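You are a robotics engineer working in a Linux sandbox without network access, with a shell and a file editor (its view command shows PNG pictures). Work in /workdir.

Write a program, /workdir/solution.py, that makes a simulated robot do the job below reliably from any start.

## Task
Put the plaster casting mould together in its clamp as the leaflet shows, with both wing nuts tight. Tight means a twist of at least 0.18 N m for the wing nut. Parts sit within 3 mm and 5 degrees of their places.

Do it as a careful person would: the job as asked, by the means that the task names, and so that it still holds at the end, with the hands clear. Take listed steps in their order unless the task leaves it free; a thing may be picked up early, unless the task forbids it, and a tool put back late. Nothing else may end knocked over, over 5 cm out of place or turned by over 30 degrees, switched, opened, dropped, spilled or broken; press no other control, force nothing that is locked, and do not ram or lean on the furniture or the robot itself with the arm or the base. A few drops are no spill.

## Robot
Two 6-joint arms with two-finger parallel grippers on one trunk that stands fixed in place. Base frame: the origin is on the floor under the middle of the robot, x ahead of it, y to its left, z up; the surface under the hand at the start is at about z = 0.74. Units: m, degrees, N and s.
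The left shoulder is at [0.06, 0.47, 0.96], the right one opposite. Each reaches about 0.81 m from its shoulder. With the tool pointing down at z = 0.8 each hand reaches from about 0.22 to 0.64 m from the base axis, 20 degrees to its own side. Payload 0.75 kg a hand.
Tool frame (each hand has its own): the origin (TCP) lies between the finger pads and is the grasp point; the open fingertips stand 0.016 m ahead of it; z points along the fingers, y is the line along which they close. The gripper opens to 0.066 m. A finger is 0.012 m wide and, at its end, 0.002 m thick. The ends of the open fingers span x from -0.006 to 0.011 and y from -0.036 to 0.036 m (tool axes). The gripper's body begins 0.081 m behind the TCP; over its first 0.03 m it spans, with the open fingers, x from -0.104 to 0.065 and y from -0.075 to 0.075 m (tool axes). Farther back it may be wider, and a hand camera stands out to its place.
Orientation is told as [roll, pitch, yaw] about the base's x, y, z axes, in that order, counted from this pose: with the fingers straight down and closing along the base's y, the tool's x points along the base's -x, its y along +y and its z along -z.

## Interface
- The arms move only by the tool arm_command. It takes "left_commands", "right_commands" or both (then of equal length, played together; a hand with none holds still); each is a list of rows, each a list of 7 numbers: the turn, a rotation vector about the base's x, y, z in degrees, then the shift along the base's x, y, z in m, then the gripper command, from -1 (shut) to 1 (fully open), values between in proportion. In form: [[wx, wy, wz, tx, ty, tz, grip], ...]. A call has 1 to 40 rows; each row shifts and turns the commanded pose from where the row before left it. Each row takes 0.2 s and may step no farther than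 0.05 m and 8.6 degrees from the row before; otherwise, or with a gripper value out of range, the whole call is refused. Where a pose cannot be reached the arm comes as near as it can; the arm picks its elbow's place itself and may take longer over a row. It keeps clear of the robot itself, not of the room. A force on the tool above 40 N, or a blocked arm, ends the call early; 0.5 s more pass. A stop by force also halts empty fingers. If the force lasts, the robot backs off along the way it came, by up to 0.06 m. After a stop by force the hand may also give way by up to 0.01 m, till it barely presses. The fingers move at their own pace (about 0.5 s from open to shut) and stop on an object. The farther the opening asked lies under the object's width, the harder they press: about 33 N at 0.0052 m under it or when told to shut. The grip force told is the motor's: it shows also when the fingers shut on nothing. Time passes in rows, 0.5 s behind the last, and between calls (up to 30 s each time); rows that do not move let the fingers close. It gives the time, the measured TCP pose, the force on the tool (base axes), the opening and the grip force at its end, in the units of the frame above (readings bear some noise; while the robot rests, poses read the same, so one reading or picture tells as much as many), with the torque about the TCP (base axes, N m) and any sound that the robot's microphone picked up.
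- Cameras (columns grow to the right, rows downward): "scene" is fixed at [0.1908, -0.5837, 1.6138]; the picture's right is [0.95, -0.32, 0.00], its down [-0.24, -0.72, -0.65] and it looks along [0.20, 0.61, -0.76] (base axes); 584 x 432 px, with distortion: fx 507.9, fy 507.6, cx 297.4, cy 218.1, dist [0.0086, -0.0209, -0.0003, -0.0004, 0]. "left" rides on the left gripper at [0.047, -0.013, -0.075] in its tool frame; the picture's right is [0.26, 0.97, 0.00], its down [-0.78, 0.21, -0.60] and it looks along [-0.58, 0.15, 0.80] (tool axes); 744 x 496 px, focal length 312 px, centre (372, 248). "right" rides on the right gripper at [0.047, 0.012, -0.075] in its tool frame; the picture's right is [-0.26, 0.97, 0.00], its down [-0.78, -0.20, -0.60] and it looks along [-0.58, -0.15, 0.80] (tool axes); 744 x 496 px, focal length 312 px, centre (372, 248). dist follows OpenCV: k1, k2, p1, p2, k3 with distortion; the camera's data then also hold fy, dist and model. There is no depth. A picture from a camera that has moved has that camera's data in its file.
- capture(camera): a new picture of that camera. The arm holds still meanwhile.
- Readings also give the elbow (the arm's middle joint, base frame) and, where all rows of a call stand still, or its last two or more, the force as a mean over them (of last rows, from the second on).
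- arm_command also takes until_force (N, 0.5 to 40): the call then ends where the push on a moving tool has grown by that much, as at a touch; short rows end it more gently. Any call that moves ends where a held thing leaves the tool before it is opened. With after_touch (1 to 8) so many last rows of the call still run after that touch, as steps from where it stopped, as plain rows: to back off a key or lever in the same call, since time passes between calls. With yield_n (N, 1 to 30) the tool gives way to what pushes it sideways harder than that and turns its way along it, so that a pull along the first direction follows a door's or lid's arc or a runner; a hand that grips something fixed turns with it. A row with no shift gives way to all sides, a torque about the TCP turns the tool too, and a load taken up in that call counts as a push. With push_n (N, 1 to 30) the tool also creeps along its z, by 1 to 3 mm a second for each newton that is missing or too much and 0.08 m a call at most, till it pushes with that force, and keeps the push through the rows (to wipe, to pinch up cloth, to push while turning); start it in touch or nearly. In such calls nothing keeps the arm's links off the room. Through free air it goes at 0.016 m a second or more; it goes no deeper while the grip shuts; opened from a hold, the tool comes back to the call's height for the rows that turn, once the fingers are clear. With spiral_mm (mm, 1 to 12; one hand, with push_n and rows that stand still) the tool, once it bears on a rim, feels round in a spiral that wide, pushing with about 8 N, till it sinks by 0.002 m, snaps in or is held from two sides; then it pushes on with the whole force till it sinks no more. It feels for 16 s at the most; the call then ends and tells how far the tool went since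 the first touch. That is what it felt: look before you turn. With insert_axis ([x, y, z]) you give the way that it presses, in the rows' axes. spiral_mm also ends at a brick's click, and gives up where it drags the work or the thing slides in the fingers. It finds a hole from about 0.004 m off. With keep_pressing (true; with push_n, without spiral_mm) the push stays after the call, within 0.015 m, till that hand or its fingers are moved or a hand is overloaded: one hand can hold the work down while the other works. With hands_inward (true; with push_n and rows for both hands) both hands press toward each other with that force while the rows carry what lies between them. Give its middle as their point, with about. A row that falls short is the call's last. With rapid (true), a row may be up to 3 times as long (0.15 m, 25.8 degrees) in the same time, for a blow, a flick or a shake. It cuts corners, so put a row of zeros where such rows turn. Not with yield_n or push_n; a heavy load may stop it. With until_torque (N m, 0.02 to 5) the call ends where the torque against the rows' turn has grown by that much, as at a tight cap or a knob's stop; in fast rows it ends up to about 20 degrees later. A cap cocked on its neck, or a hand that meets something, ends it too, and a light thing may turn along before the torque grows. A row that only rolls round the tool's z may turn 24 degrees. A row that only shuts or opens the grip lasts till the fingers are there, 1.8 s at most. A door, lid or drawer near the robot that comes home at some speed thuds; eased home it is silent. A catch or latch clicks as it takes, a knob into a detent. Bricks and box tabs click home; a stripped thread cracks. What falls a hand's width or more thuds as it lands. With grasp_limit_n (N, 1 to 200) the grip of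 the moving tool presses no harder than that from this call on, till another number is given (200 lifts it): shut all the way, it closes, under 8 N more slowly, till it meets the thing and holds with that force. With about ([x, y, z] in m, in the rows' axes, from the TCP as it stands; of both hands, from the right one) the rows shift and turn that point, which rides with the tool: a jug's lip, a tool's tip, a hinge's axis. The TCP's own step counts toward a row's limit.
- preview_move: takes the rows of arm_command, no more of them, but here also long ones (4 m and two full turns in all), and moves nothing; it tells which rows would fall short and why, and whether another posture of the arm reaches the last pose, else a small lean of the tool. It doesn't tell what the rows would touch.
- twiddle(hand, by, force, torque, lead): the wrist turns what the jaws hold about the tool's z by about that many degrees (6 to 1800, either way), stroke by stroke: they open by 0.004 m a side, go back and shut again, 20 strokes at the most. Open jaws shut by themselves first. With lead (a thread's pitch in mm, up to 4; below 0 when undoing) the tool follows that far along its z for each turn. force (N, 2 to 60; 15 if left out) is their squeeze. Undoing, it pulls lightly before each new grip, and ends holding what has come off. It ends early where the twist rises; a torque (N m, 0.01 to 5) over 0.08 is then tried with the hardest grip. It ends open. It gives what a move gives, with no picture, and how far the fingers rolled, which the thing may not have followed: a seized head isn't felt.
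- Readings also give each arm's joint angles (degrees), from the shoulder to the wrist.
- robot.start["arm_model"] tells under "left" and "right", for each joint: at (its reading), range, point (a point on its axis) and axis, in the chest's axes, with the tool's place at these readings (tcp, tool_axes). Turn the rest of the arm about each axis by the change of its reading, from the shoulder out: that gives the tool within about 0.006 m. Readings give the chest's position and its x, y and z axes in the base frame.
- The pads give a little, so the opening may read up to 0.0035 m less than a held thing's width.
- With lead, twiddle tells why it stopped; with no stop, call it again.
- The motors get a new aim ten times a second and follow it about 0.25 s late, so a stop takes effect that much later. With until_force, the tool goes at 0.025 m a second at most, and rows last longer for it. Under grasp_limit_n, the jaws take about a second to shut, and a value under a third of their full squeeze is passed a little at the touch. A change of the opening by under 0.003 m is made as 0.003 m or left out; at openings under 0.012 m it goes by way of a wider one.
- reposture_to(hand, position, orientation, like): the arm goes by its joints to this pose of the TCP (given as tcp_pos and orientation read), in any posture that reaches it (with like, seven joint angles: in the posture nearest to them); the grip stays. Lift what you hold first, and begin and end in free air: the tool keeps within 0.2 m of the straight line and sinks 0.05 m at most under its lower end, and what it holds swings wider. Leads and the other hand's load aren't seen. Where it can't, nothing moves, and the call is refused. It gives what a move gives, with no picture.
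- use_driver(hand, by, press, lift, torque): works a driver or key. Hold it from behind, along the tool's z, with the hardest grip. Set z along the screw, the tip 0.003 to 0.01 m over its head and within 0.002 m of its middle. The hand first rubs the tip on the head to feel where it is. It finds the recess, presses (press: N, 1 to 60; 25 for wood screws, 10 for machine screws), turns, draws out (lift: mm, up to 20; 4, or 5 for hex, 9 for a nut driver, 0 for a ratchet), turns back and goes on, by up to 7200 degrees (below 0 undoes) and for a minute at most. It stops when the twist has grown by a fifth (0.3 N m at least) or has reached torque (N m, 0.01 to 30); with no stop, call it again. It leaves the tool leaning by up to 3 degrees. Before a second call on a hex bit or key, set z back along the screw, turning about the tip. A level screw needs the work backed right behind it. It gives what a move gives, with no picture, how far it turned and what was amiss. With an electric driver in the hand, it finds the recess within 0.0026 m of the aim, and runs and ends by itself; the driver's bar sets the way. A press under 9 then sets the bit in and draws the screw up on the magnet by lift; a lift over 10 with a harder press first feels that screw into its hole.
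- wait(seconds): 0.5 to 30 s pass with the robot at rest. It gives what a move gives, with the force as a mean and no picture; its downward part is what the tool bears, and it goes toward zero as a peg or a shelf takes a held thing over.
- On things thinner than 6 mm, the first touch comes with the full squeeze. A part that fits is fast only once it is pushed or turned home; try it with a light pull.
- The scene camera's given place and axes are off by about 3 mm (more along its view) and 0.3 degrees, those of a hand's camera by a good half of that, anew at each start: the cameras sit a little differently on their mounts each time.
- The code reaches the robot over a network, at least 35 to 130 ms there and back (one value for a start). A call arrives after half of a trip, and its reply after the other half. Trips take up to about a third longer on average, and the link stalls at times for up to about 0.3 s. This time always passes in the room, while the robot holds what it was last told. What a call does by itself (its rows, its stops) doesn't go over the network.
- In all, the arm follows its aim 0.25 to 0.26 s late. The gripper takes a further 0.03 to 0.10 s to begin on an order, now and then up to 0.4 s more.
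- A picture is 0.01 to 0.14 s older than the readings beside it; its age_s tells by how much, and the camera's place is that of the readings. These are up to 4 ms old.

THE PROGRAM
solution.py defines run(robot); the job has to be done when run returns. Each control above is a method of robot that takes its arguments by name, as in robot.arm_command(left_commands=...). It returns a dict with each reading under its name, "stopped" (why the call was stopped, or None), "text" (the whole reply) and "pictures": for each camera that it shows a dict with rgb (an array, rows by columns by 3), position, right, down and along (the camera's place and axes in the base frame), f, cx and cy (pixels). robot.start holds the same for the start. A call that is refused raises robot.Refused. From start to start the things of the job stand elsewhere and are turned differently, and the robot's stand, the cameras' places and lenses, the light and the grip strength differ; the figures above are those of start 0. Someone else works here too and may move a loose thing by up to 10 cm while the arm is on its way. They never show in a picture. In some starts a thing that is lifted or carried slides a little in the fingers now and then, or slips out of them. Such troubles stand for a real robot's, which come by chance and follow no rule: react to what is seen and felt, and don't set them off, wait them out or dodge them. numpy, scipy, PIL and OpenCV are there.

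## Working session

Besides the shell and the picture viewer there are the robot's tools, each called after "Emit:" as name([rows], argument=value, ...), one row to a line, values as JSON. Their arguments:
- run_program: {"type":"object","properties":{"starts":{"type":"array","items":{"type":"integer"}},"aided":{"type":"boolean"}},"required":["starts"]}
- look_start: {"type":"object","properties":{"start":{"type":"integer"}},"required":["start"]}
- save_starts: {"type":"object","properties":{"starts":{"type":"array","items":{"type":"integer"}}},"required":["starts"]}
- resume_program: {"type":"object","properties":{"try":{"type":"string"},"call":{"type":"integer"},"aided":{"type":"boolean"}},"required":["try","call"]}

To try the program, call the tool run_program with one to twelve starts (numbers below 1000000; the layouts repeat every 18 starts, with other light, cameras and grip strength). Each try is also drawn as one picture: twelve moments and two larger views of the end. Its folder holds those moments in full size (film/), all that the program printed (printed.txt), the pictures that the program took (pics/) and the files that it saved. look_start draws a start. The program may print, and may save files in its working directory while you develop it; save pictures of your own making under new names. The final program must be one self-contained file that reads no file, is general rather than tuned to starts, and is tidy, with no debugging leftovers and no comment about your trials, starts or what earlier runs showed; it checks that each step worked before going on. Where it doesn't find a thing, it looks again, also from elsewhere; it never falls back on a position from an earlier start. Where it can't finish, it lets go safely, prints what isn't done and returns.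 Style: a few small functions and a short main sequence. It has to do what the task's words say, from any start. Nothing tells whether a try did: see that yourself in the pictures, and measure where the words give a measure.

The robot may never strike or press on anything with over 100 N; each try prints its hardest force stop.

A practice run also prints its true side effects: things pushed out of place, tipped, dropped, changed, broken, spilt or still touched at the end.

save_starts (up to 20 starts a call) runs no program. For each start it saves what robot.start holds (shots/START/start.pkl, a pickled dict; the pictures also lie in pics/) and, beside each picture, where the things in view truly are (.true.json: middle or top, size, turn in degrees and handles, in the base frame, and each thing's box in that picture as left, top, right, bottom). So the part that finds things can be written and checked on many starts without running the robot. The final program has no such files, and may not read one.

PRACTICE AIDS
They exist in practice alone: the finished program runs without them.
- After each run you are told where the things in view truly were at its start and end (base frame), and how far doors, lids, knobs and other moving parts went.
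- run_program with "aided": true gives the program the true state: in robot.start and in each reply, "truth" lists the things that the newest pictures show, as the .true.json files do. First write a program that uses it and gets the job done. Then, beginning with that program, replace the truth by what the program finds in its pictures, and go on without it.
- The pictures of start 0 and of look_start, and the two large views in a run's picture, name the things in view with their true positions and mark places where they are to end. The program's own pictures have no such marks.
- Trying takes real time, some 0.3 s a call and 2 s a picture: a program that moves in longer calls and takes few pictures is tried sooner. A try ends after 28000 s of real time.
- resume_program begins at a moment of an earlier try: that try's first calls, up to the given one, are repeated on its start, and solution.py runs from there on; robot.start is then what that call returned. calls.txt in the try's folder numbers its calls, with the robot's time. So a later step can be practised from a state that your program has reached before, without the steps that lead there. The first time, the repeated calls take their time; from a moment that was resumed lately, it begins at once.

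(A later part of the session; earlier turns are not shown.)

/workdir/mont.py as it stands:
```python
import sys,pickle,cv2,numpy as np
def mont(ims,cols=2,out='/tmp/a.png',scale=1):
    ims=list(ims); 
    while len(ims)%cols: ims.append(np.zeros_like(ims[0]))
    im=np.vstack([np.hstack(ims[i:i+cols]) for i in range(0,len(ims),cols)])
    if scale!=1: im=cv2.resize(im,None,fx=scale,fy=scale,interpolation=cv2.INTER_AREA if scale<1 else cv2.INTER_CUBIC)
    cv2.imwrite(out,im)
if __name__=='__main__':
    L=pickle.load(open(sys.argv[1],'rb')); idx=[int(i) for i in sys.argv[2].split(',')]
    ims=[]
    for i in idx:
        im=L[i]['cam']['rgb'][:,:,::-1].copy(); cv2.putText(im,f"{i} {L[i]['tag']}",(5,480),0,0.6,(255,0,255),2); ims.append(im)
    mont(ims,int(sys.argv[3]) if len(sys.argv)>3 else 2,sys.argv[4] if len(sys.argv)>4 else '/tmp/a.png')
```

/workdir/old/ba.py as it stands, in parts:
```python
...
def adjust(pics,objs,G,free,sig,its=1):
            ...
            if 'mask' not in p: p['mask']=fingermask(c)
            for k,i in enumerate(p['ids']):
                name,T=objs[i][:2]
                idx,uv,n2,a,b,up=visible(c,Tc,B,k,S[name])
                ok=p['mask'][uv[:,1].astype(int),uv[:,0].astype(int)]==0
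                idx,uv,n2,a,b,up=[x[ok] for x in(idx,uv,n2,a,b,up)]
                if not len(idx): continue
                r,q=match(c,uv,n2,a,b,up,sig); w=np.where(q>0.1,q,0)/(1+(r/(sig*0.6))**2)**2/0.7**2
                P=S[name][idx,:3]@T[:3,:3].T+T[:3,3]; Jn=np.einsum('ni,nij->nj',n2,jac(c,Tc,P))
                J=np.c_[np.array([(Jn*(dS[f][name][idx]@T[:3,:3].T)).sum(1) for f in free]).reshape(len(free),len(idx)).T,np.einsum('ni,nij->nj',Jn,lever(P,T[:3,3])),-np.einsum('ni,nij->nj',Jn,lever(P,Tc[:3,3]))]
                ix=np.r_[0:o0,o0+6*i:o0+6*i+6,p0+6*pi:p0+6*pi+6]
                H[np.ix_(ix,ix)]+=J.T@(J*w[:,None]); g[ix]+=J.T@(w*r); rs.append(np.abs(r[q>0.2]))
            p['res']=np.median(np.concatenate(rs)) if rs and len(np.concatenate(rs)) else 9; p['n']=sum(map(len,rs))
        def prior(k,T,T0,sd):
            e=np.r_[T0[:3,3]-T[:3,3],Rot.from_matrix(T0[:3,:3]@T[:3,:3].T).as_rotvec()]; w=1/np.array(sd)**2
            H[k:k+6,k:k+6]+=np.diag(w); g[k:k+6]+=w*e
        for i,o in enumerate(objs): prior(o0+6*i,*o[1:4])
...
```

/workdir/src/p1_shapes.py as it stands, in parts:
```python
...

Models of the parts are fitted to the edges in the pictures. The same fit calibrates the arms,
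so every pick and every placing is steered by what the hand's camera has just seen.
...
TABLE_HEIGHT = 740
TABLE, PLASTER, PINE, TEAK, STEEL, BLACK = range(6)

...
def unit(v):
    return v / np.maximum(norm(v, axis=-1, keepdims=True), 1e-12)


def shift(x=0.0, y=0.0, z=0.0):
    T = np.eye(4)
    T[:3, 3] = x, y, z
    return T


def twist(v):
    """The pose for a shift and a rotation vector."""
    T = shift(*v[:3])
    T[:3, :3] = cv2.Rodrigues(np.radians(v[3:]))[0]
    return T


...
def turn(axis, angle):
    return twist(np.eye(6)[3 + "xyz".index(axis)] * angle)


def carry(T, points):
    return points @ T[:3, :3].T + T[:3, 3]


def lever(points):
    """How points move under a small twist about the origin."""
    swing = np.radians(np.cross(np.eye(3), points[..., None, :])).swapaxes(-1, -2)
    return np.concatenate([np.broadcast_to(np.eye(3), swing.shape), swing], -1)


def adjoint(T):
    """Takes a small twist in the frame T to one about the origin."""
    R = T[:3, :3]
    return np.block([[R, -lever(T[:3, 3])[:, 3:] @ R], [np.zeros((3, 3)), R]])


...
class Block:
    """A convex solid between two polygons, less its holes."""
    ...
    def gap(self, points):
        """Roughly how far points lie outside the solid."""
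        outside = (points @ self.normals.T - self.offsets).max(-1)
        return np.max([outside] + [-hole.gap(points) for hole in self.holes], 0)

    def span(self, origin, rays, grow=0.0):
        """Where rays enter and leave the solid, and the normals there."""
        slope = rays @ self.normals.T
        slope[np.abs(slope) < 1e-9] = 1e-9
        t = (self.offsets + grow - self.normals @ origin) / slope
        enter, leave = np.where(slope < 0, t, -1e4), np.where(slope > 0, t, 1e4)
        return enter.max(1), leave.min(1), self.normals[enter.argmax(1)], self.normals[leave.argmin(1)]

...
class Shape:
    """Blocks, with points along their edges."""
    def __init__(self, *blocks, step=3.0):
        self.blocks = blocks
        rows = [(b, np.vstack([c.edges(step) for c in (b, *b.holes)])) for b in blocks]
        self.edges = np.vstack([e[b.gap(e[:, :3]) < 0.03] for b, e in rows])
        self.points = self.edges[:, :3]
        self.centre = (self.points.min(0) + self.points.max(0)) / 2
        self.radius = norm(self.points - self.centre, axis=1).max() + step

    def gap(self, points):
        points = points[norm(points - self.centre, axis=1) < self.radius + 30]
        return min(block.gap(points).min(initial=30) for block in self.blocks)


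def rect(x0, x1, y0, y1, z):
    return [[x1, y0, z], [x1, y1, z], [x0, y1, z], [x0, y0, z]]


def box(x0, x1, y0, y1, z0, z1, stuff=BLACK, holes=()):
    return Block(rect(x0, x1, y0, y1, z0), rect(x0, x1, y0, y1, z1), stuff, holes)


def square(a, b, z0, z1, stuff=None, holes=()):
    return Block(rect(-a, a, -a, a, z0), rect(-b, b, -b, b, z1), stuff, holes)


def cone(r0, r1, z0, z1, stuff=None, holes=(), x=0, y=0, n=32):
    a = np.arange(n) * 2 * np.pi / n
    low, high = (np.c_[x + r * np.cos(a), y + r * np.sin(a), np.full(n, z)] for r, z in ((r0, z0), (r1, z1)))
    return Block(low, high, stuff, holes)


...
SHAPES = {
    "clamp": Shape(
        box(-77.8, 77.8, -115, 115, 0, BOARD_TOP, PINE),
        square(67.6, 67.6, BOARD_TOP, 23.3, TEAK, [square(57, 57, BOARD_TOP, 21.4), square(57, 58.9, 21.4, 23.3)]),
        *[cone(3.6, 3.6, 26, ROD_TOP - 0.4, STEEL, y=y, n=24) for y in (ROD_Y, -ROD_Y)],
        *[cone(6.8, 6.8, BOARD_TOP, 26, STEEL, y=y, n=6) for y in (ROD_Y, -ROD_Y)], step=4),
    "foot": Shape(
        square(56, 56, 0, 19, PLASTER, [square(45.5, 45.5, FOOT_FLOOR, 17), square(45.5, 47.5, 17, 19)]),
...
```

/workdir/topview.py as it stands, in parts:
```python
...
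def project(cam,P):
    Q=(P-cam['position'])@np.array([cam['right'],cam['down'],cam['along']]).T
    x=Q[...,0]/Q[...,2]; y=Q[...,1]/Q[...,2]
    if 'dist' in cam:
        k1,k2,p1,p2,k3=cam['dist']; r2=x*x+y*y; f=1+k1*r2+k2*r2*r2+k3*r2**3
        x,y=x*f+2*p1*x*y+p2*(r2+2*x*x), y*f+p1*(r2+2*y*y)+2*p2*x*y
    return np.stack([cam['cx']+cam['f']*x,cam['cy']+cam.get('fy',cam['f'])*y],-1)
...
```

```bash
cd /workdir; python - <<'E'
s=open('src/p1_shapes.py').read()
s=s.replace('''    "foot": Shape(''','''    "leaflet": Shape(Block(rect(0, 2, -210, 210, 0), rect(148, 150, -210, 210, 257), PLASTER), step=10),
    "foot": Shape(''')
s+='''
FINGER = [(16.5, -2, 9, 0, 1.2), (0, -8, 12, 1.2, 8), (-20, -17, 16, 2.5, 17), (-45, -27, 24, 4, 25), (-75, -29, 30, 4, 27)]


@lru_cache(None)
def fingers(width, sections=len(FINGER)):
    """Both fingers in the tool's frame, from the tips back."""
    outlines = [[rect(x0, x1, s * (width / 2 + inner), s * (width / 2 + outer), z)
                 for z, x0, x1, inner, outer in FINGER[:sections]] for s in (1, -1)]
    return Shape(*[Block(a, b, BLACK) for finger in outlines for a, b in zip(finger, finger[1:])])


@lru_cache(None)
def gripper(width, hand):
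    """The fingers with the gripper's body, its cameras and the wrist."""
    camera = -12 if hand == "left" else 12
    return Shape(*fingers(width).blocks, box(-30, 25, -76, 76, -105, -75), box(-104, -35, -22, 22, -128, -82),
                 box(25, 62, camera - 11, camera + 11, -100, -66), cone(40, 40, -240, -105, n=8), step=6)
'''
open('src/p1_shapes.py','w').write(s)
E
cat > src/p2_vision.py <<'E'


# ---------------------------------------------------------------- what is known, and how well

STATES = 120
FIRM = np.zeros(6)


def flat(spread, angle):
    """The doubt about a thing that stands on the table."""
    return np.array([spread, spread, 0, 0, 0, angle])


def loose(spread, angle):
    return np.repeat([spread, angle], 3)


class Belief:
    """One Gaussian over the errors of all frames."""

    def __init__(self):
        self.mean, self.cov, self.used = np.zeros(STATES), np.zeros((STATES, STATES)), 0

    def claim(self):
        self.used += 6
        return slice(self.used - 6, self.used)

    def restart(self, i, doubt):
        self.mean[i] = self.cov[i] = self.cov[:, i] = 0
        self.cov[i, i] = np.diag(np.square(doubt))

    def copy(self):
        return self.mean.copy(), self.cov.copy()


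class Frame:
    """An uncertain pose, relative to a parent frame or to the table."""

    def __init__(self, belief):
        self.belief, self.i, self.anchor, self.parent = belief, belief.claim(), None, None

    def put(self, pose, doubt, parent=None):
        self.anchor, self.parent = pose, parent
        self.belief.restart(self.i, doubt)
        return self

    def loosen(self, doubt):
        self.put(self.local(), doubt, self.parent)

    def local(self):
        return self.anchor @ twist(self.belief.mean[self.i])

    def pose(self):
        return self.parent.pose() @ self.local() if self.parent else self.local()

    def sway(self):
        """The frame's twist for a change of each state."""
        sway = self.parent.sway() if self.parent else np.zeros((6, STATES))
        sway[:, self.i] += adjoint(self.pose())
        return sway


class Thing(Frame):
    def __init__(self, belief, kind):
        super().__init__(belief)
        self.kind, self.shape, self.seat = kind, SHAPES.get(kind), None

    def middle(self):
        return carry(self.pose(), self.shape.centre)


# ---------------------------------------------------------------- pictures

def ramp(x, middle, width):
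    return np.clip((x - middle) / width + 0.5, 0, 1)


def classify(rgb):
    """For each pixel, how much it looks like each material; the table sets the white balance."""
    log = np.log(cv2.GaussianBlur(rgb, (0, 0), 0.6) + 8)
    red, blue, light = log[..., 0] - log[..., 1], log[..., 2] - log[..., 1], log[..., 1]
    table = (red + blue < -0.14) & (red < -0.04) & (light > 3.9)
    usual = [np.median(c[table]) for c in (red, blue, light)] if table.mean() > 0.01 else (-0.14, -0.12, 5.0)
    red, blue, light = red - usual[0], blue - usual[1], light - usual[2]
    lit, green = ramp(light, -0.95, 0.4), 1 - ramp(red, 0.07, 0.07)
    wood, teak = ramp(red - blue, 0.26, 0.16) * ramp(red, 0.12, 0.08), ramp(red + 0.35 * blue, 0.33, 0.1)
    grey = (1 - wood) * (1 - green)
    steel = np.maximum(grey, 0.6 * green * (1 - ramp(light, -0.25, 0.2)))
    return np.dstack([green * lit, grey * ramp(light, -0.5, 0.4), wood * (1 - teak) * lit,
                      wood * teak * ramp(light, -1.6, 0.4), steel, (1 - lit) * (1 - wood)]).astype(np.float32)


def camera_pose(picture):
    u, _, v = np.linalg.svd(np.array([picture["right"], picture["down"], picture["along"]]).T)
    T = shift(*(1000 * np.array(picture["position"]) - [0, 0, TABLE_HEIGHT]))
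    T[:3, :3] = u @ v
    return T


def sample(image, pixels):
    pixels = pixels.astype(np.float32)
    return cv2.remap(image, pixels[..., 0], pixels[..., 1], cv2.INTER_LINEAR, borderMode=cv2.BORDER_REPLICATE)


def cast(bodies, origin, rays):
    """What each ray meets first: its distance, normal, material and body."""
    n = len(rays)
    depth = -origin[2] / np.minimum(rays[:, 2], -0.05)
    normal, stuff, who = np.tile([0.0, 0.0, 1.0], (n, 1)), np.full(n, TABLE), np.full(n, -1)
    for k, (shape, T) in enumerate(bodies):
        start, local = carry(inv(T), origin), rays @ T[:3, :3]
        near = np.flatnonzero(norm(np.cross(shape.centre - start, local), axis=1) < shape.radius)
        for block in shape.blocks if len(near) else ():
            enter, leave, facing, _ = block.span(start, local[near])
            hit = (0 < enter) & (enter < np.minimum(leave, depth[near]))
            i, enter, leave, facing = near[hit], enter[hit], leave[hit], facing[hit]
            spans = [hole.span(start, local[i], 0.02) for hole in block.holes]
            for into, out, _, wall in spans + spans[-2::-1]:
                through = (into <= enter) & (enter < out)
                enter[through], facing[through] = out[through], -wall[through]
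            hit = enter < np.minimum(leave, depth[i])
            i = i[hit]
            depth[i], normal[i], stuff[i], who[i] = enter[hit], facing[hit] @ T[:3, :3].T, block.stuff, k
    return depth, normal, stuff, who


class View:
    """A picture with its camera and the things that may show in it."""

    def __init__(self, picture, camera, things):
        self.camera, self.things = camera, things
        self.rgb = picture["rgb"].astype(np.float32)
        self.stuff = classify(self.rgb)
        self.size = np.array(self.rgb.shape[1::-1])
        self.focal = np.array([picture["f"], picture.get("fy", picture["f"])])
        self.centre, self.dist = np.array([picture["cx"], picture["cy"]]), picture.get("dist", np.zeros(5))

    def known(self):
        return [thing for thing in self.things if thing.anchor is not None]

    def bodies(self):
        return [(thing.shape, thing.pose()) for thing in self.known()]

    def project(self, points):
        local = carry(inv(self.camera.pose()), points)
        xy = local[..., :2] / np.maximum(local[..., 2:], 1)
        r2 = np.minimum((xy * xy).sum(-1, keepdims=True), 1.5)
        return self.centre + self.focal * xy * (1 + self.dist[0] * r2 + self.dist[1] * r2 * r2)

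    def rays(self, pixels):
        return unit(np.c_[(pixels - self.centre) / self.focal, np.ones(len(pixels))]) @ self.camera.pose()[:3, :3].T

    def contains(self, pixels):
        return ((pixels > 3) & (pixels < self.size - 4)).all(-1)

    def at(self, pixels):
        x, y = np.moveaxis(np.clip(pixels.round().astype(int), 0, self.size - 1), -1, 0)
        return y, x


class Outline:
    """The edges of a thing that a view should show, with the materials on either side."""

    def __init__(self, view, thing, most=400):
        T, eye = thing.pose(), view.camera.pose()[:3, 3]
        edges = thing.shape.edges
        local = edges[:, :3] - carry(inv(T), eye)
        edges = edges[(edges[:, 6:9] * local).sum(1) * (edges[:, 9:] * local).sum(1) <= 0]
        edges = edges[view.contains(view.project(carry(T, edges[:, :3])))]
        edges = edges[::1 + len(edges) // (3 * most)]
        points, along = carry(T, edges[:, :3]), edges[:, 3:6] @ T[:3, :3].T
        distance, rays = norm(points - eye, axis=1), unit(points - eye)
        across, pixel = unit(np.cross(along, rays)), 1 / view.focal[0]
        beside = unit(rays + np.stack([-across, across]) * pixel)
        met = cast(view.bodies(), eye, beside.reshape(-1, 3))
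        depth, normal, stuff, who = (m.reshape(2, len(points), *m.shape[1:]) for m in met)
        off = ((eye + beside * depth[..., None] - points) * normal).sum(-1)
        slack = 2 + 6 * pixel * distance
        on = (np.abs(off) < 0.1 + 0.3 * pixel * distance) & (np.abs(depth - distance) < slack)
        crease = on.all(0) & (((normal[1] - normal[0]) * across).sum(1) < 0)
        step = ((normal[0] * normal[1]).sum(1) < 0.85) | (np.abs(depth[0] - depth[1]) > 2 + slack)
        shows = ((on & (who == view.known().index(thing))).any(0) & (on | (depth > distance)).all(0)
                 & ((stuff[0] != stuff[1]) | (step & ~crease & (stuff[0] != BLACK))))
        self.view, self.thing, self.points, self.sides = view, thing, points[shows], stuff[:, shows]
        self.rise = (normal[1, :, 2] - normal[0, :, 2])[shows]
        self.pixels = view.project(self.points)
        self.motion = np.stack([view.project(self.points + e / 100) - self.pixels for e in np.eye(3)], -1) * 100
        tangent, outward = (np.einsum("nij,nj->ni", self.motion, v[shows]) for v in (along, across))
        self.normals = unit(outward - unit(tangent) * (unit(tangent) * outward).sum(1, keepdims=True))
        self.contour = self.sides[0] != self.sides[1]

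    def jacobian(self):
        return self.motion @ lever(self.points) @ (self.thing.sway() - self.view.camera.sway())

    def match(self, reach):
        """How far along its normal each edge really lies, and how sure that is."""
        if not len(self.points):
            return np.zeros(0), np.zeros(0)
        t = np.arange(-2 * int(2.5 * reach + 4), 2 * int(2.5 * reach + 4) + 1) / 2
        line = self.pixels[:, None] + self.normals[:, None] * t[:, None]
        tangent = (self.normals[:, ::-1] * [1, -1])[:, None]
        colour = sum(sample(self.view.rgb, line + s * tangent) for s in (-1.2, 0, 1.2)) / 3
        change = np.roll(colour, -2, 1) - np.roll(colour, 2, 1)
        strength, stuff, k = norm(change, axis=2) / 1.73, sample(self.view.stuff, line), np.arange(len(line))
        sure = strength ** 2 / (strength ** 2 + 64) * (strength + 30) / (strength + 60)
        for side, roll in zip(self.sides, (4, -4)):
            black = stuff[..., BLACK] * ~np.isin(side, (BLACK, STEEL))[:, None]
            sure *= np.roll((0.05 + stuff[k, :, side]) * (1 - 0.9 * black), roll, 1)
        shaded_wrongly = (~self.contour & (np.abs(self.rise) > 0.5))[:, None] & (change.sum(2) * self.rise[:, None] < 0)
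        peak = (strength >= np.roll(strength, 1, 1)) & (strength > np.roll(strength, -1, 1)) & (np.abs(t) < t[-1] - 2)
        sure *= peak * np.where(shaded_wrongly, 0.1, 1)
        j = (sure * np.exp(-0.5 * (t / reach) ** 2)).argmax(1).clip(1, len(t) - 2)
        a, b, c = (strength[k, j + d] for d in (-1, 0, 1))
        return t[j] + np.clip(0.25 * (a - c) / np.minimum(a - 2 * b + c, -1e-6), -0.5, 0.5), sure[k, j]

    def contrast(self, moves, blur):
        """For each trial move of the pixels, how well the contour parts the right materials."""
        stuff = self.view.blurred(blur)
        (a, b), normals = self.sides[:, self.contour], self.normals[self.contour]
        pixels = (self.pixels + moves)[:, self.contour]
        before, behind = self.view.at(pixels - blur * normals), self.view.at(pixels + blur * normals)
        first = np.maximum(stuff[(*before, a)] - stuff[(*before, b)], -0.3)
        second = np.maximum(stuff[(*behind, b)] - stuff[(*behind, a)], -0.3)
        return (np.minimum(first, second) + 0.25 * (first + second)).sum(1) / (len(a) + 10)


def lock_on(view, thing, cov):
    """Move the states, within the doubt cov, till the thing's contour lies on its picture."""
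    random, belief = np.random.default_rng(0), thing.belief
    values, vectors = np.linalg.eigh(cov)
    root = vectors * np.sqrt(np.maximum(values, 0))
    for _ in range(8):
        outline = Outline(view, thing, 100)
        if outline.contour.sum() < 10:
            return
        jacobian = outline.jacobian()
        spread = np.sqrt(np.square(np.einsum("ni,nij->nj", outline.normals, jacobian) @ root).sum(1).mean())
        if spread < 1.5:
            return
        trials = random.normal(size=(1000, STATES)) @ root.T
        moves = (trials @ jacobian.reshape(-1, STATES).T).reshape(len(trials), -1, 2)
        best = np.argsort(-outline.contrast(moves, int(np.clip(spread / 2, 2, 12))))[:10]
        belief.mean += trials[best].mean(0)
        root = root * 0.55


def refine(view, things, prior, reaches=(4, 3, 2, 1.5, 1.2)):
    """Fit the states to the edges of these things; gives the doubt that is left."""
    belief, (mean, cov) = view.camera.belief, prior
    for reach in reaches:
        information, pull = np.zeros((STATES, STATES)), np.zeros(STATES)
        for thing in things:
            outline = Outline(view, thing)
            offset, sure = outline.match(reach)
            weight = sure * (sure > 0.1) / (1 + (offset / (0.6 * reach)) ** 2) ** 2
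            weight *= 4 / max(1, weight.sum() / 50)
            slope = np.einsum("ni,nij->nj", outline.normals, outline.jacobian())
            information += slope.T @ (slope * weight[:, None])
            pull += slope.T @ (weight * (offset + slope @ (belief.mean - mean)))
        left = np.linalg.solve(np.eye(STATES) + cov @ information, cov)
        belief.mean = mean + left @ pull
    return (left + left.T) / 2


def agreement(view, thing):
    """From 0 to 1, how well the picture bears out the thing's pose; None if too little of it shows."""
    outline = Outline(view, thing)
    beside = [view.stuff[(*view.at(outline.pixels + s * outline.normals), BLACK)] for s in (-3, 3)]
    counts = outline.contour & (np.minimum(*beside) < 0.5)
    if counts.sum() < 15:
        return None
    offset, sure = outline.match(1.5)
    tolerance = 1 + 0.5 * view.focal[0] / norm(thing.middle() - view.camera.pose()[:3, 3])
    edges = (ramp(sure, 0.15, 0.2) * (np.abs(offset) < tolerance))[counts].mean()
    pixels = np.random.default_rng(0).uniform(outline.pixels.min(0), outline.pixels.max(0), (800, 2))
    _, _, expected, who = cast(view.bodies(), view.camera.pose()[:3, 3], view.rays(pixels))
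    inside = (who == view.known().index(thing)) & (expected != STEEL)
    bare = view.stuff[(*view.at(pixels[inside]), TABLE)].sum() / (inside.sum() + 20)
    return edges * max(0, 1 - 3 * max(0, bare - 0.04))
E
python - <<'E'
s=open('/workdir/src/p2_vision.py').read()
s=s.replace('''        self.stuff = classify(self.rgb)
''','''        self.stuff = classify(self.rgb)
        self.blurred = lru_cache(None)(lambda blur: cv2.GaussianBlur(self.stuff, (0, 0), blur / 2.5))
''')
s+='''

WORK_AREA = np.array([(200, -700), (840, 750)])
SYMMETRY = {"clamp": 180, "leaflet": 360, "foot": 90, "side": 360, "collar": 90, "bar": 180, "nut": 180}


def guesses(view, thing):
    """Likely poses of a thing on the table, from the pixels of its material that nothing explains."""
    shape, eye = thing.shape, view.camera.pose()[:3, 3]
    stride = 1 if thing.kind == "nut" else 3
    pixels = stride * np.argwhere(view.stuff[::stride, ::stride, shape.blocks[0].stuff] > 0.5)[:, ::-1]
    rays = view.rays(pixels)
    distance = (shape.centre[2] - eye[2]) / np.minimum(rays[:, 2], -0.01)
    spots = eye[:2] + rays[:, :2] * distance[:, None]
    keep = np.flatnonzero(((spots > WORK_AREA[0]) & (spots < WORK_AREA[1] + 3 * shape.centre[2])).all(1))
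    keep = keep[cast(view.bodies(), eye, rays[keep])[3] < 0]
    cell = 1.2 * shape.radius if thing.kind != "nut" else 50
    cells, index = np.unique(spots[keep] // cell, axis=0, return_inverse=True)
    areas = np.bincount(index.ravel(), (stride * distance[keep] / view.focal[0]) ** 2, len(cells))
    steps = np.linspace(-0.6 * cell, 0.6 * cell, 25)
    grid = np.array([(x, y, 0) for x in steps for y in steps])
    yaws = (-12, -6, 0, 6, 12) if thing.kind in ("clamp", "leaflet") else range(0, SYMMETRY[thing.kind], 10)
    found = []
    for middle in (cells[areas > 0.1 * shape.radius ** 2] + 0.5) * cell:
        blur = int(np.clip(0.06 * cell * view.focal[0] / norm(np.r_[middle, 0] - eye), 2, 12))
        for yaw in yaws:
            T = shift(*middle) @ turn("z", yaw) @ shift(*-shape.centre[:2])
            outline = Outline(view, thing.put(T, FIRM), 60)
            scores = outline.contrast(np.einsum("nij,gj->gni", outline.motion, grid), blur)
            found.append((scores.max(), shift(*grid[scores.argmax()]) @ T))
    thing.anchor = None
    return [T for score, T in sorted(found, key=lambda f: -f[0])[:12] if score > 0.2]


def search(view, thing):
    """Find a thing anywhere on the table that the view shows."""
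    belief, thing.anchor = thing.belief, None
    best, best_pose = 0.6, None
    for T in guesses(view, thing):
        thing.put(T, flat(0.1 * thing.shape.radius, 6))
        own = np.zeros((STATES, STATES))
        own[thing.i, thing.i] = belief.cov[thing.i, thing.i]
        prior = belief.mean.copy(), own
        lock_on(view, thing, own / 4)
        refine(view, [thing], prior, (3, 2, 1.2))
        score = agreement(view, thing) or 0
        if score > best:
            best, best_pose = score, thing.pose()
    thing.put(best_pose, flat(6, 4))
    return best_pose is not None
'''
open('/workdir/src/p2_vision.py','w').write(s)
E
cat > dev/lib.py <<'E'
import sys,os,glob,pickle,json,time
os.environ.setdefault('OMP_NUM_THREADS','1'); os.environ.setdefault('OPENBLAS_NUM_THREADS','1')
for f in sorted(glob.glob('/workdir/src/p*.py')): exec(compile(open(f).read(),f,'exec'))
np.set_printoptions(linewidth=200,suppress=True,precision=2)
sys.path.insert(0,'/workdir')
from mont import mont
def draw(view,z=1,things=None):
    im=cv2.resize(np.ascontiguousarray(view.rgb[:,:,::-1]).astype(np.uint8),None,fx=z,fy=z,interpolation=cv2.INTER_CUBIC)
    for t in things or view.known():
        o=Outline(view,t,2000); off,sure=o.match(1.5)
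        for p,a,b in zip(o.pixels,off,sure): cv2.circle(im,tuple(((p+.5)*z-.5).round().astype(int)),1 if z>1 else 0,(255,0,0) if abs(a)<1.5 and b>.15 else (0,0,255),-1)
    return im
def truths(s):
    out={}
    for f in sorted(glob.glob(f'/workdir/shots/{s}/pics/*.true.json')):
        for x in json.load(open(f))['things']: out[(x['name'],tuple(x['centre']))]=x
    return [(x['name'].split()[-1],x['centre'][0]*1000,x['centre'][1]*1000,x['yaw']) for x in out.values()]
E
cat > dev/t1.py <<'E'
from lib import *
ims=[]
for s in map(int,sys.argv[1:]):
    st=pickle.load(open(f'/workdir/shots/{s}/start.pkl','rb')); pic=st['pictures']['scene']; B=Belief()
    cam=Frame(B).put(camera_pose(pic),loose(3,.3))
    things=[Thing(B,k) for k in 'clamp leaflet collar foot bar side side side side nut nut'.split()]
    v=View(pic,cam,things); tr=truths(s); out=[]
    for t in things:
        t0=time.time(); ok=search(v,t)
        if ok:
            m=t.middle(); e=min([np.hypot(m[0]-x,m[1]-y) for k,x,y,_ in tr if k==t.kind],default=0)
            out.append('%s %.2f e%.0f %.1fs'%(t.kind,agreement(v,t),e,time.time()-t0))
        else: out.append('%s -- %.1fs'%(t.kind,time.time()-t0))
    print(s,' | '.join(out),flush=True); ims.append(draw(v))
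mont(ims,3)
E
cd dev; python t1.py 1 2 3 7 8 12
```

```text
1 clamp 0.77 e0 0.6s | leaflet -- 0.8s | collar 0.96 e10 1.0s | foot 0.97 e7 1.0s | bar 0.79 e10 0.9s | side 0.99 e6 7.7s | side 0.98 e3 7.7s | side 0.95 e5 7.4s | side 0.94 e5 6.7s | nut 0.67 e272 7.2s | nut 0.61 e407 7.1s
2 clamp 0.90 e0 0.4s | leaflet -- 0.8s | collar 1.00 e3 1.2s | foot 1.00 e4 1.2s | bar 0.98 e4 0.4s | side 0.95 e6 8.0s | side 0.95 e5 7.3s | side 0.92 e7 7.4s | side 0.79 e7 6.7s | nut 0.72 e386 7.1s | nut -- 7.5s
3 clamp 0.62 e0 0.3s | leaflet 0.62 e0 0.8s | collar 1.00 e5 1.2s | foot 0.87 e6 1.4s | bar 0.87 e5 0.4s | side 1.00 e6 5.3s | side 0.94 e4 5.0s | side 0.89 e319 5.0s | side 0.71 e753 4.9s | nut 0.78 e736 7.7s | nut 0.65 e126 7.7s
7 clamp 0.89 e0 0.5s | leaflet 0.67 e0 0.7s | collar 0.72 e6 1.2s | foot 0.99 e5 1.2s | bar 0.87 e6 1.0s | side 0.97 e4 7.6s | side 0.87 e5 6.9s | side 0.85 e5 6.6s | side 0.92 e4 6.9s | nut 0.78 e104 8.1s | nut 0.72 e105 8.4s
8 clamp 0.85 e0 0.4s | leaflet -- 0.8s | collar 0.79 e15 1.1s | foot 0.94 e12 1.3s | bar 0.86 e16 0.4s | side 1.00 e11 11.0s | side 0.99 e11 10.7s | side 0.98 e10 10.4s | side 1.00 e11 10.5s | nut 0.92 e263 9.1s | nut -- 8.9s
12 clamp 0.92 e0 0.7s | leaflet -- 0.9s | collar 0.68 e156 1.2s | foot 0.64 e179 1.3s | bar 0.83 e14 0.5s | side 0.99 e9 9.7s | side 0.97 e10 9.6s | side 1.00 e305 9.6s | side 0.97 e9 8.9s | nut -- 8.2s | nut -- 7.6s
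```

View /tmp/a.png

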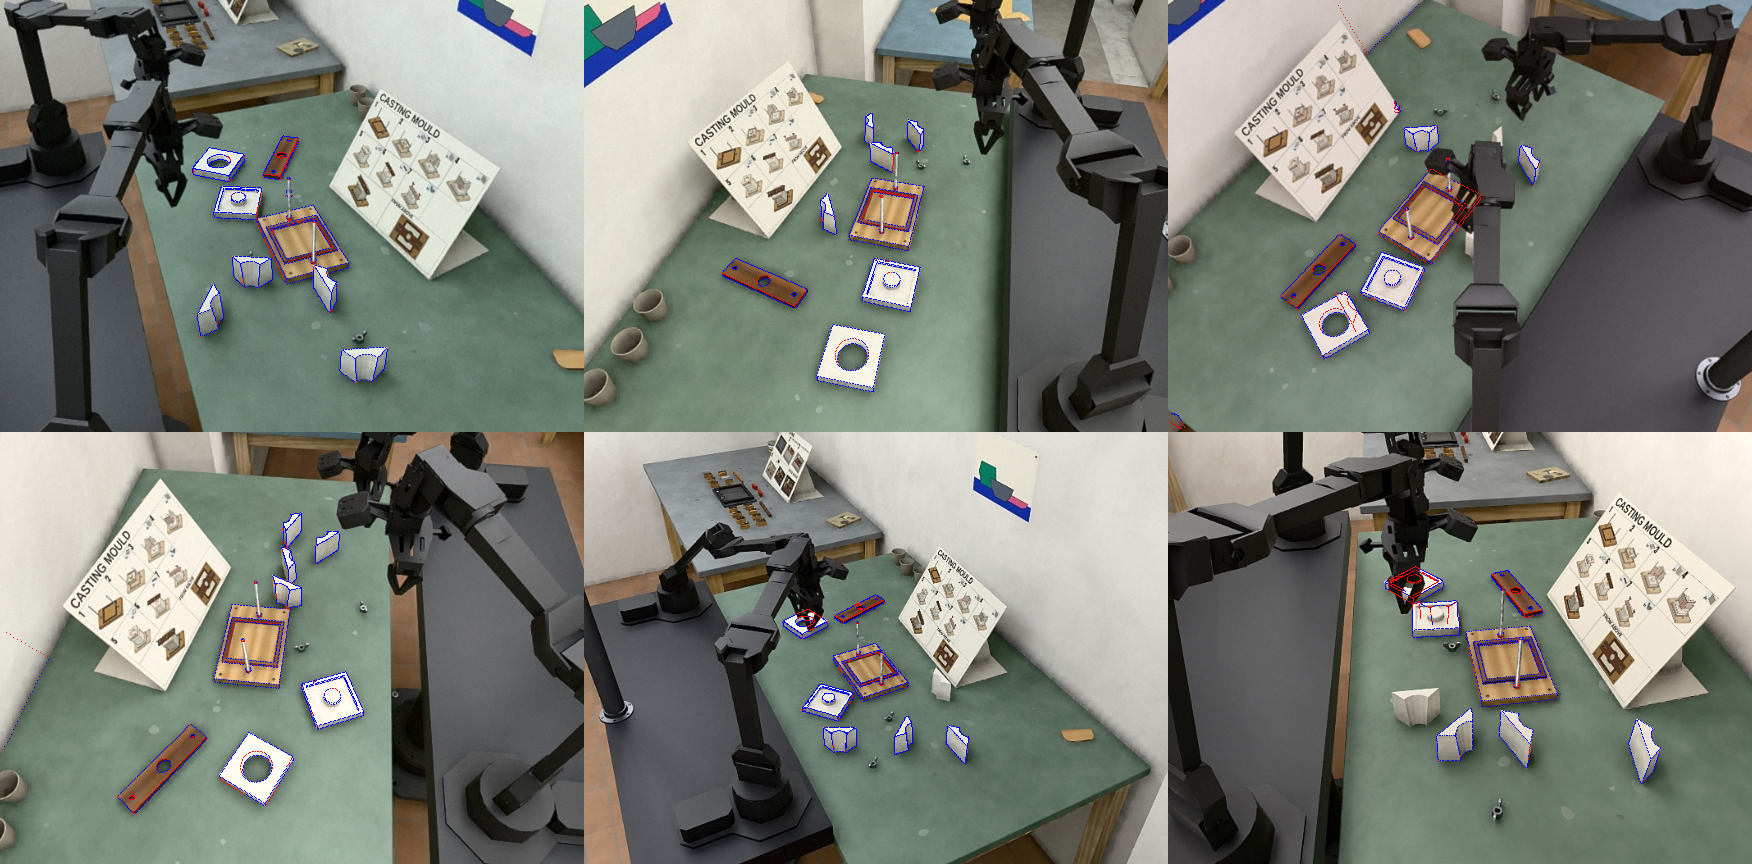

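```bash
cd /workdir; python - <<'E'
s=open('src/p1_shapes.py').read()
s=s.replace("TABLE, PLASTER, PINE, TEAK, STEEL, BLACK = range(6)","TABLE, PLASTER, PINE, TEAK, STEEL, BLACK, ROOM = range(7)")
s=s.replace('''def rect(x0,''','''def clearance(shape, T, other, other_T):
    """Roughly the least distance between two shapes, up to 30 mm."""
    if norm(carry(T, shape.centre) - carry(other_T, other.centre)) > shape.radius + other.radius + 30:
        return 30
    between = inv(T) @ other_T
    return min(shape.gap(carry(between, other.points)), other.gap(carry(inv(between), shape.points)))


def rect(x0,''')
open('src/p1_shapes.py','w').write(s)
s=open('src/p2_vision.py').read()
s=s.replace("steel, (1 - lit) * (1 - wood)]).astype","steel, (1 - lit) * (1 - wood), 0.5 + 0 * lit]).astype")
s=s.replace('''    normal, stuff, who = np.tile([0.0, 0.0, 1.0], (n, 1)), np.full(n, TABLE), np.full(n, -1)
''','''    normal, who = np.tile([0.0, 0.0, 1.0], (n, 1)), np.full(n, -1)
    stuff = np.where(np.abs(origin[0] + rays[:, 0] * depth - 600) < 380, TABLE, ROOM)
''')
s=s.replace("self.contour = self.sides[0] != self.sides[1]","self.contour = (self.sides[0] != self.sides[1]) & (self.sides != ROOM).all(0)")
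s=s.replace("shaded_wrongly = (~self.contour & (np.abs(self.rise) > 0.5))[:, None] & (change.sum(2) * self.rise[:, None] < 0)","""shaded = (self.sides[0] == self.sides[1]) & (np.abs(self.rise) > 0.5)
        shaded_wrongly = shaded[:, None] & (change.sum(2) * self.rise[:, None] < 0)""")
s=s[:s.index("WORK_AREA =")]+'''WORK_AREA = np.array([(220, -700), (820, 750)])
SYMMETRY = {"clamp": 180, "leaflet": 360, "foot": 90, "side": 360, "collar": 90, "bar": 180, "nut": 180}


def unexplained(view, shape):
    """Spots on the table where a shape's material shows and no known thing does, with their areas."""
    eye, stuff = view.camera.pose()[:3, 3], shape.blocks[0].stuff
    pixels = 2 * np.argwhere(view.stuff[::2, ::2, stuff] > 0.5)[:, ::-1]
    rays = view.rays(pixels)
    distance = (shape.centre[2] - eye[2]) / np.minimum(rays[:, 2], -0.01)
    spots, areas = eye[:2] + rays[:, :2] * distance[:, None], (2 * distance / view.focal[0]) ** 2
    keep = np.flatnonzero(((spots > WORK_AREA[0]) & (spots < WORK_AREA[1])).all(1))
    keep = keep[cast(view.bodies(), eye, rays[keep])[3] < 0]
    return spots[keep], areas[keep]


def guesses(view, thing):
    """Likely poses of a thing on the table, the best first."""
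    shape, eye = thing.shape, view.camera.pose()[:3, 3]
    cell = np.clip(1.2 * shape.radius, 40, 100)
    spots, areas = unexplained(view, shape)
    cells, index = np.unique(spots // cell, axis=0, return_inverse=True)
    steps = np.linspace(-0.6 * cell, 0.6 * cell, 25)
    grid = np.array([(x, y, 0) for x in steps for y in steps])
    yaws = range(-18, 19, 3) if thing.kind in ("clamp", "leaflet") else range(0, SYMMETRY[thing.kind], 10)
    found = []
    for middle in (cells[np.bincount(index.ravel(), areas, len(cells)) > 0.04 * cell ** 2] + 0.5) * cell:
        blur = int(np.clip(0.06 * cell * view.focal[0] / norm(np.r_[middle, 0] - eye), 2, 12))
        for yaw in yaws:
            T = shift(*middle) @ turn("z", yaw) @ shift(*-shape.centre[:2])
            outline = Outline(view, thing.put(T, FIRM), 60)
            scores = outline.contrast(np.einsum("nij,gj->gni", outline.motion, grid), blur)
            found.append((scores.max(), shift(*grid[scores.argmax()]) @ T))
    thing.anchor, kept = None, []
    for score, T in sorted(found, key=lambda f: -f[0]):
        if score > 0.2 and sum(norm(carry(T, shape.centre) - carry(K, shape.centre)) < cell / 3 for K in kept) < 3:
            kept.append(T)
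    return kept[:24]


def try_pose(view, thing, T):
    """Fit a thing alone, from a guess; gives how well it agrees, and its pose."""
    belief = thing.belief
    thing.put(T, flat(0.1 * thing.shape.radius, 6))
    own = np.zeros((STATES, STATES))
    own[thing.i, thing.i] = belief.cov[thing.i, thing.i]
    prior = belief.mean.copy(), own
    lock_on(view, thing, own / 4)
    refine(view, [thing], prior, (3, 2, 1.2))
    score, T = agreement(view, thing, share=0.5) or 0, thing.pose()
    thing.anchor = None
    return score, T


def search(view, things):
    """Find lost things of one kind anywhere on the table that the view shows."""
    things = list(things)
    needed = 0.55 if things[0].kind in ("clamp", "leaflet") else 0.72
    for score, T in sorted((try_pose(view, things[0], T) for T in guesses(view, things[0])), key=lambda f: -f[0]):
        if things and score > needed and all(clearance(things[0].shape, T, *body) > -3 for body in view.bodies()):
            things.pop(0).put(T, flat(6, 4))
'''
s=s.replace('''def agreement(view, thing):
    """From 0 to 1, how well the picture bears out the thing's pose; None if too little of it shows."""''','''def agreement(view, thing, share=0.25):
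    """From 0 to 1, how well the picture bears out a thing's pose; None if under that share of it shows."""''')
s=s.replace("    if counts.sum() < 15:\n","    if counts.sum() < 15 or (outline.spacing * outline.foreshortening[counts]).sum() < share * 4 * thing.shape.radius:\n")
s=s.replace('''        edges = edges[::1 + len(edges) // (3 * most)]
''','''        stride = 1 + len(edges) // (3 * most)
        edges, self.spacing = edges[::stride], stride * thing.shape.step
''')
s=s.replace('''        self.rise = (normal''','''        self.foreshortening = norm(np.cross(along, rays), axis=1)[shows]
        self.rise = (normal''')
s=s.replace("if counts.sum() < 15 or (outline.spacing * outline.foreshortening[counts]).sum() < share * 4 * thing.shape.radius:","if counts.sum() < 15 or outline.lengths[counts].sum() < share * 4 * thing.shape.radius:")
s=s.replace("edges, self.spacing = edges[::stride], stride * thing.shape.step","edges = edges[::stride]")
s=s.replace("self.foreshortening = norm(np.cross(along, rays), axis=1)[shows]","self.lengths = stride * thing.shape.step * norm(np.cross(along, rays), axis=1)[shows]")
open('src/p2_vision.py','w').write(s)
s=open('src/p1_shapes.py').read()
s=s.replace("        self.blocks = blocks\n","        self.blocks, self.step = blocks, step\n")
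open('src/p1_shapes.py','w').write(s)
E
cat > dev/t1.py <<'E'
from lib import *
ims=[]
for s in map(int,sys.argv[1:]):
    st=pickle.load(open(f'/workdir/shots/{s}/start.pkl','rb')); pic=st['pictures']['scene']; B=Belief()
    cam=Frame(B).put(camera_pose(pic),loose(3,.3))
    things=[Thing(B,k) for k in 'clamp leaflet collar foot bar side side side side nut nut'.split()]
    v=View(pic,cam,things); tr=truths(s); out=[]
    for kind in 'clamp leaflet collar foot bar side nut'.split():
        t0=time.time(); ts=[t for t in things if t.kind==kind]; search(v,ts); o=kind
        for t in ts:
            if t.anchor is not None:
                m=t.middle(); e=min([np.hypot(m[0]-x,m[1]-y) for k,x,y,_ in tr if k==t.kind],default=0)
                o+=' %.2f/%.0f'%(agreement(v,t) or 0,e)
            else: o+=' --'
        out.append(o+' %.1fs'%(time.time()-t0))
    print(s,' | '.join(out),flush=True); ims.append(draw(v))
mont(ims,3)
E
cd dev; python t1.py 1 2 3 7 8 12
```

```text
1 clamp 0.77/0 1.8s | leaflet 0.82/0 2.8s | collar 0.96/10 0.6s | foot 0.82/8 0.8s | bar 0.79/10 0.7s | side 0.99/6 0.97/6 0.00/6 0.98/3 3.6s | nut 0.00/356 0.94/359 7.8s
2 clamp 0.87/0 0.9s | leaflet 0.74/0 2.2s | collar 1.00/3 1.0s | foot 1.00/4 1.2s | bar 0.98/4 0.5s | side 0.95/6 0.95/5 0.00/5 0.92/7 3.6s | nut -- -- 5.9s
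3 clamp 0.62/0 0.9s | leaflet 0.76/0 1.7s | collar 1.00/5 0.9s | foot 0.83/6 1.3s | bar 0.87/5 0.4s | side 0.00/6 1.00/6 0.00/6 0.94/4 3.8s | nut -- -- 9.5s
7 clamp 0.88/0 1.7s | leaflet 0.82/0 2.4s | collar 0.80/375 0.9s | foot 0.99/5 1.3s | bar 0.87/6 1.2s | side 0.99/4 0.00/4 0.95/4 0.87/5 5.5s | nut -- -- 8.9s
8 clamp 0.85/0 1.2s | leaflet 0.61/0 3.0s | collar 0.76/15 1.1s | foot 0.94/12 1.3s | bar 0.86/15 0.6s | side 1.00/11 0.00/11 1.00/11 0.99/11 6.3s | nut -- -- 11.0s
12 clamp 0.92/0 1.8s | leaflet 0.77/0 2.9s | collar -- 0.9s | foot 0.89/14 1.3s | bar 0.83/14 0.7s | side 1.00/9 0.00/9 0.98/9 0.97/10 5.7s | nut -- -- 8.5s
```

View /tmp/a.png

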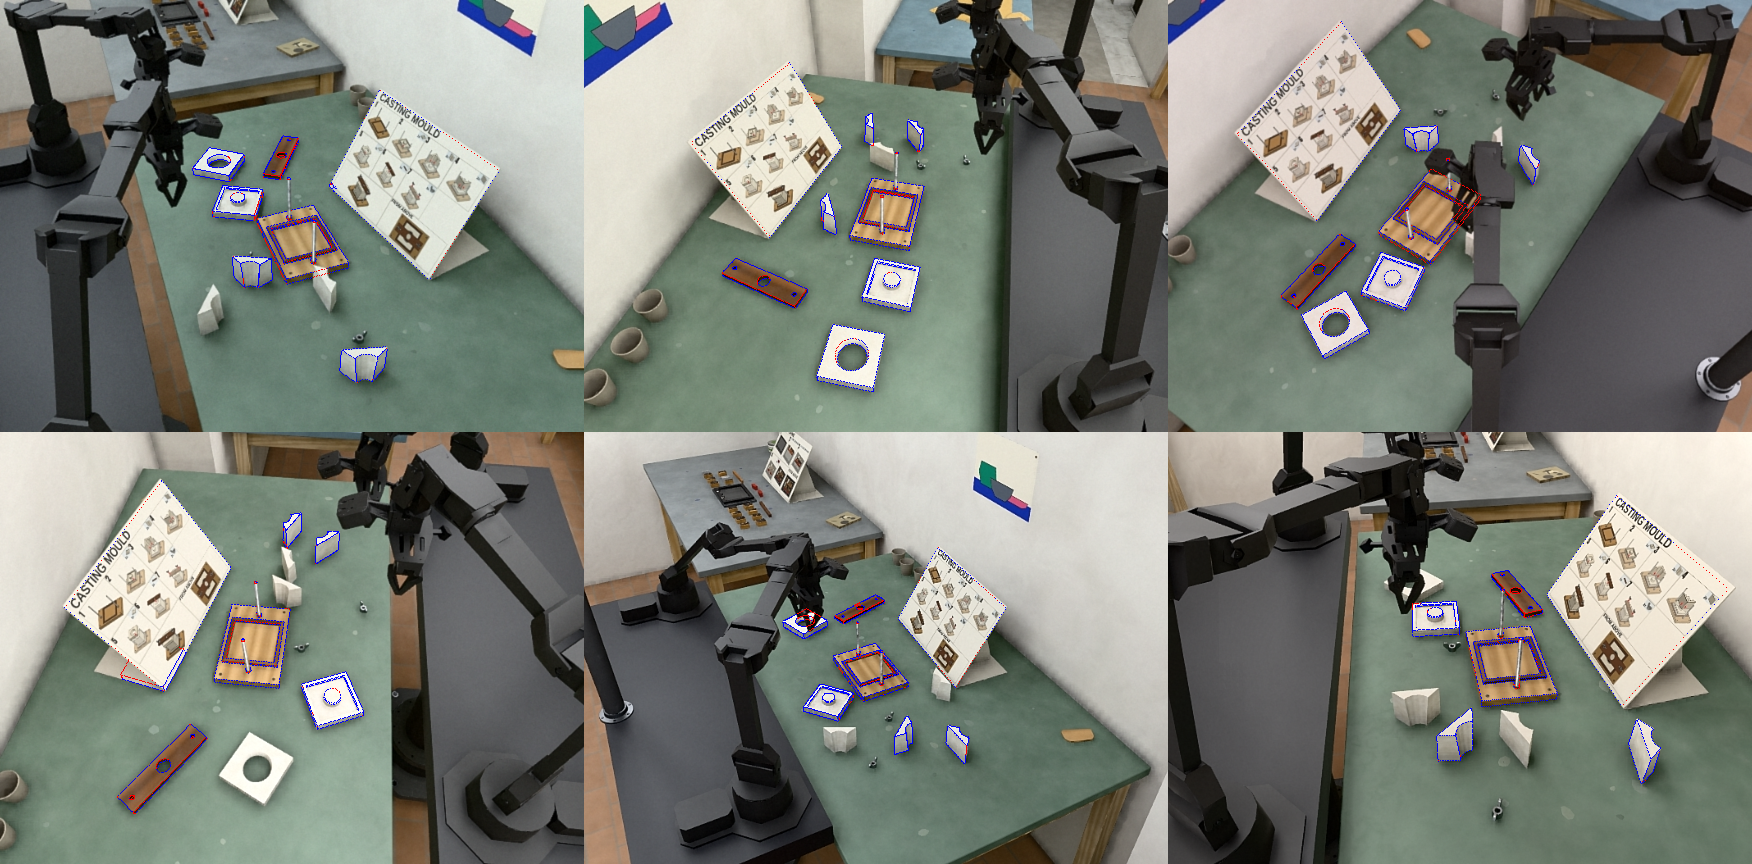

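```bash
cd /workdir/dev; cat > t2.py <<'E'
from lib import *
ims=[];cl=[]
for s in range(0,18):
    st=pickle.load(open(f'/workdir/shots/{s}/start.pkl','rb'))
    for n in ('scene','right'):
        for x in json.load(open(f'/workdir/shots/{s}/pics/000_{n}.true.json'))['things']:
            if 'nut' not in x['name']: continue
            b=x['box']; c=((b[0]+b[2])/2,(b[1]+b[3])/2); r=int(max(b[2]-b[0],b[3]-b[1],18)*0.9)
            rgb=st['pictures'][n]['rgb']; im=cv2.getRectSubPix(rgb,(2*r,2*r),c)
            if im.mean()<70: continue
            ims.append(cv2.resize(im[:,:,::-1],(128,128),interpolation=cv2.INTER_CUBIC))
for f,idx in (('004',range(19)),('005',range(9))):
    L=pickle.load(open(f'/workdir/runs/{f}_start0/log.pkl','rb'))
    for i in idx:
        for x in L[i]['truth'] or []:
            if 'nut' in x['name'] and 'box' in x:
                b=x['box']; c=((b[0]+b[2])/2,(b[1]+b[3])/2); r=int(max(b[2]-b[0],b[3]-b[1],18)*0.8)
                if r>35: ims.append(cv2.resize(cv2.getRectSubPix(L[i]['cam']['rgb'],(2*r,2*r),c)[:,:,::-1],(128,128),interpolation=cv2.INTER_CUBIC))
print(len(ims)); mont(ims[-60:],12)
E
python t2.py
```

```text
Traceback (most recent call last):
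  File "/workdir/dev/t2.py", line 8, in <module>
    b=x['box']; c=((b[0]+b[2])/2,(b[1]+b[3])/2); r=int(max(b[2]-b[0],b[3]-b[1],18)*0.9)
      ~^^^^^^^
KeyError: 'box'
```

View /tmp/a.png

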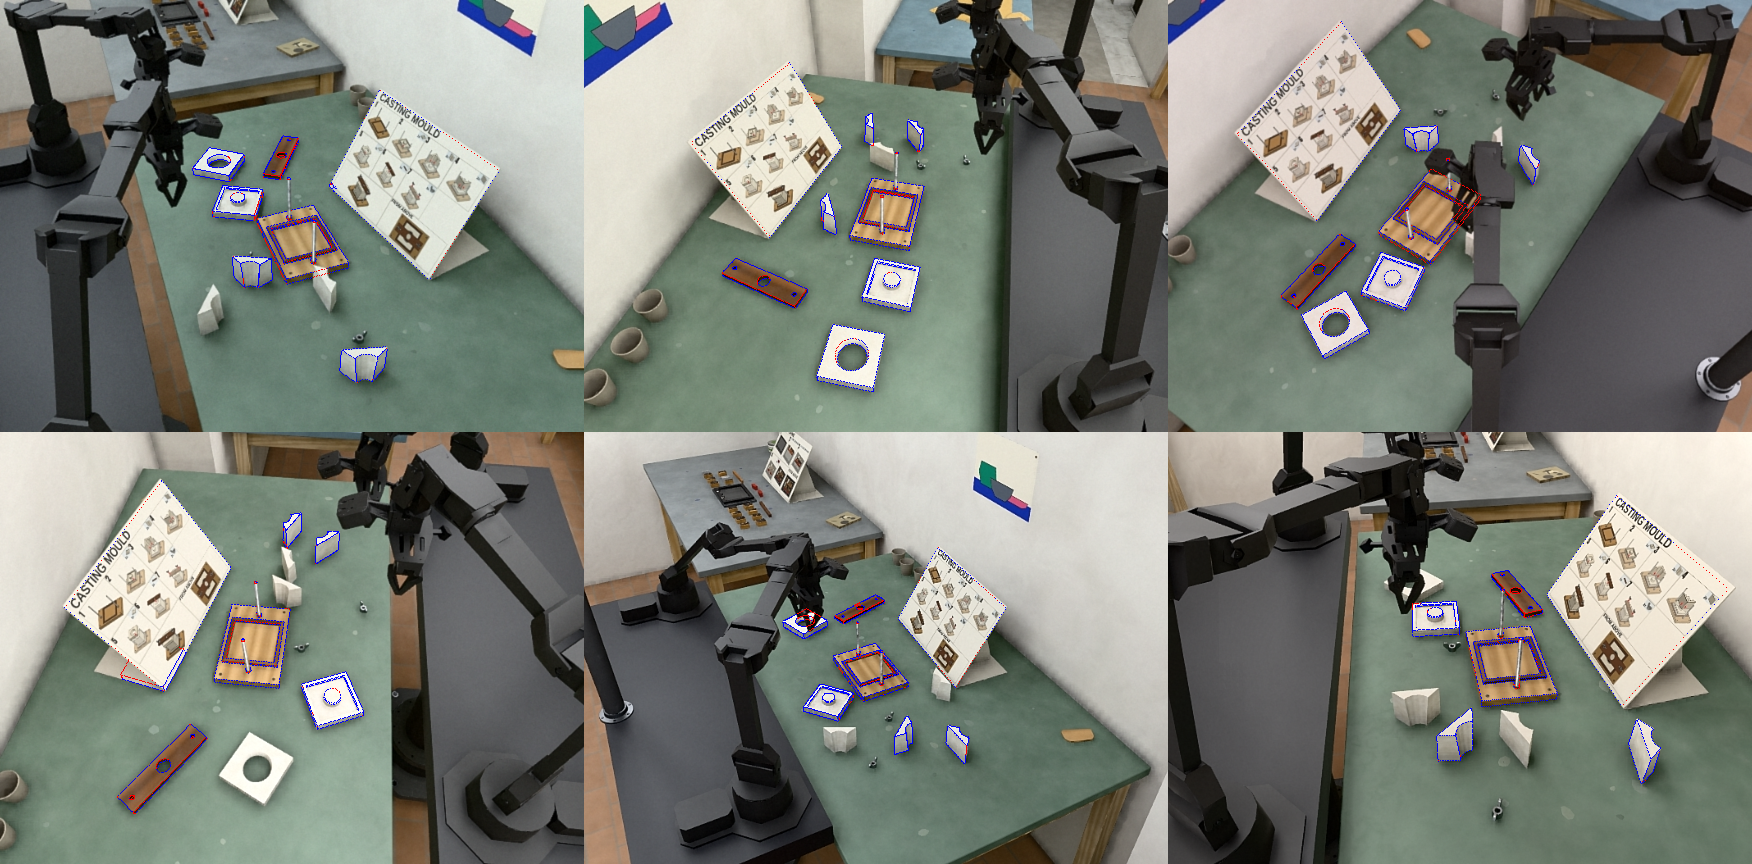

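```bash
cd /workdir/dev; sed -i "s/if 'nut' not in x\['name'\]: continue/if 'nut' not in x['name'] or 'box' not in x: continue/" t2.py; python t2.py
```

```text
67
```

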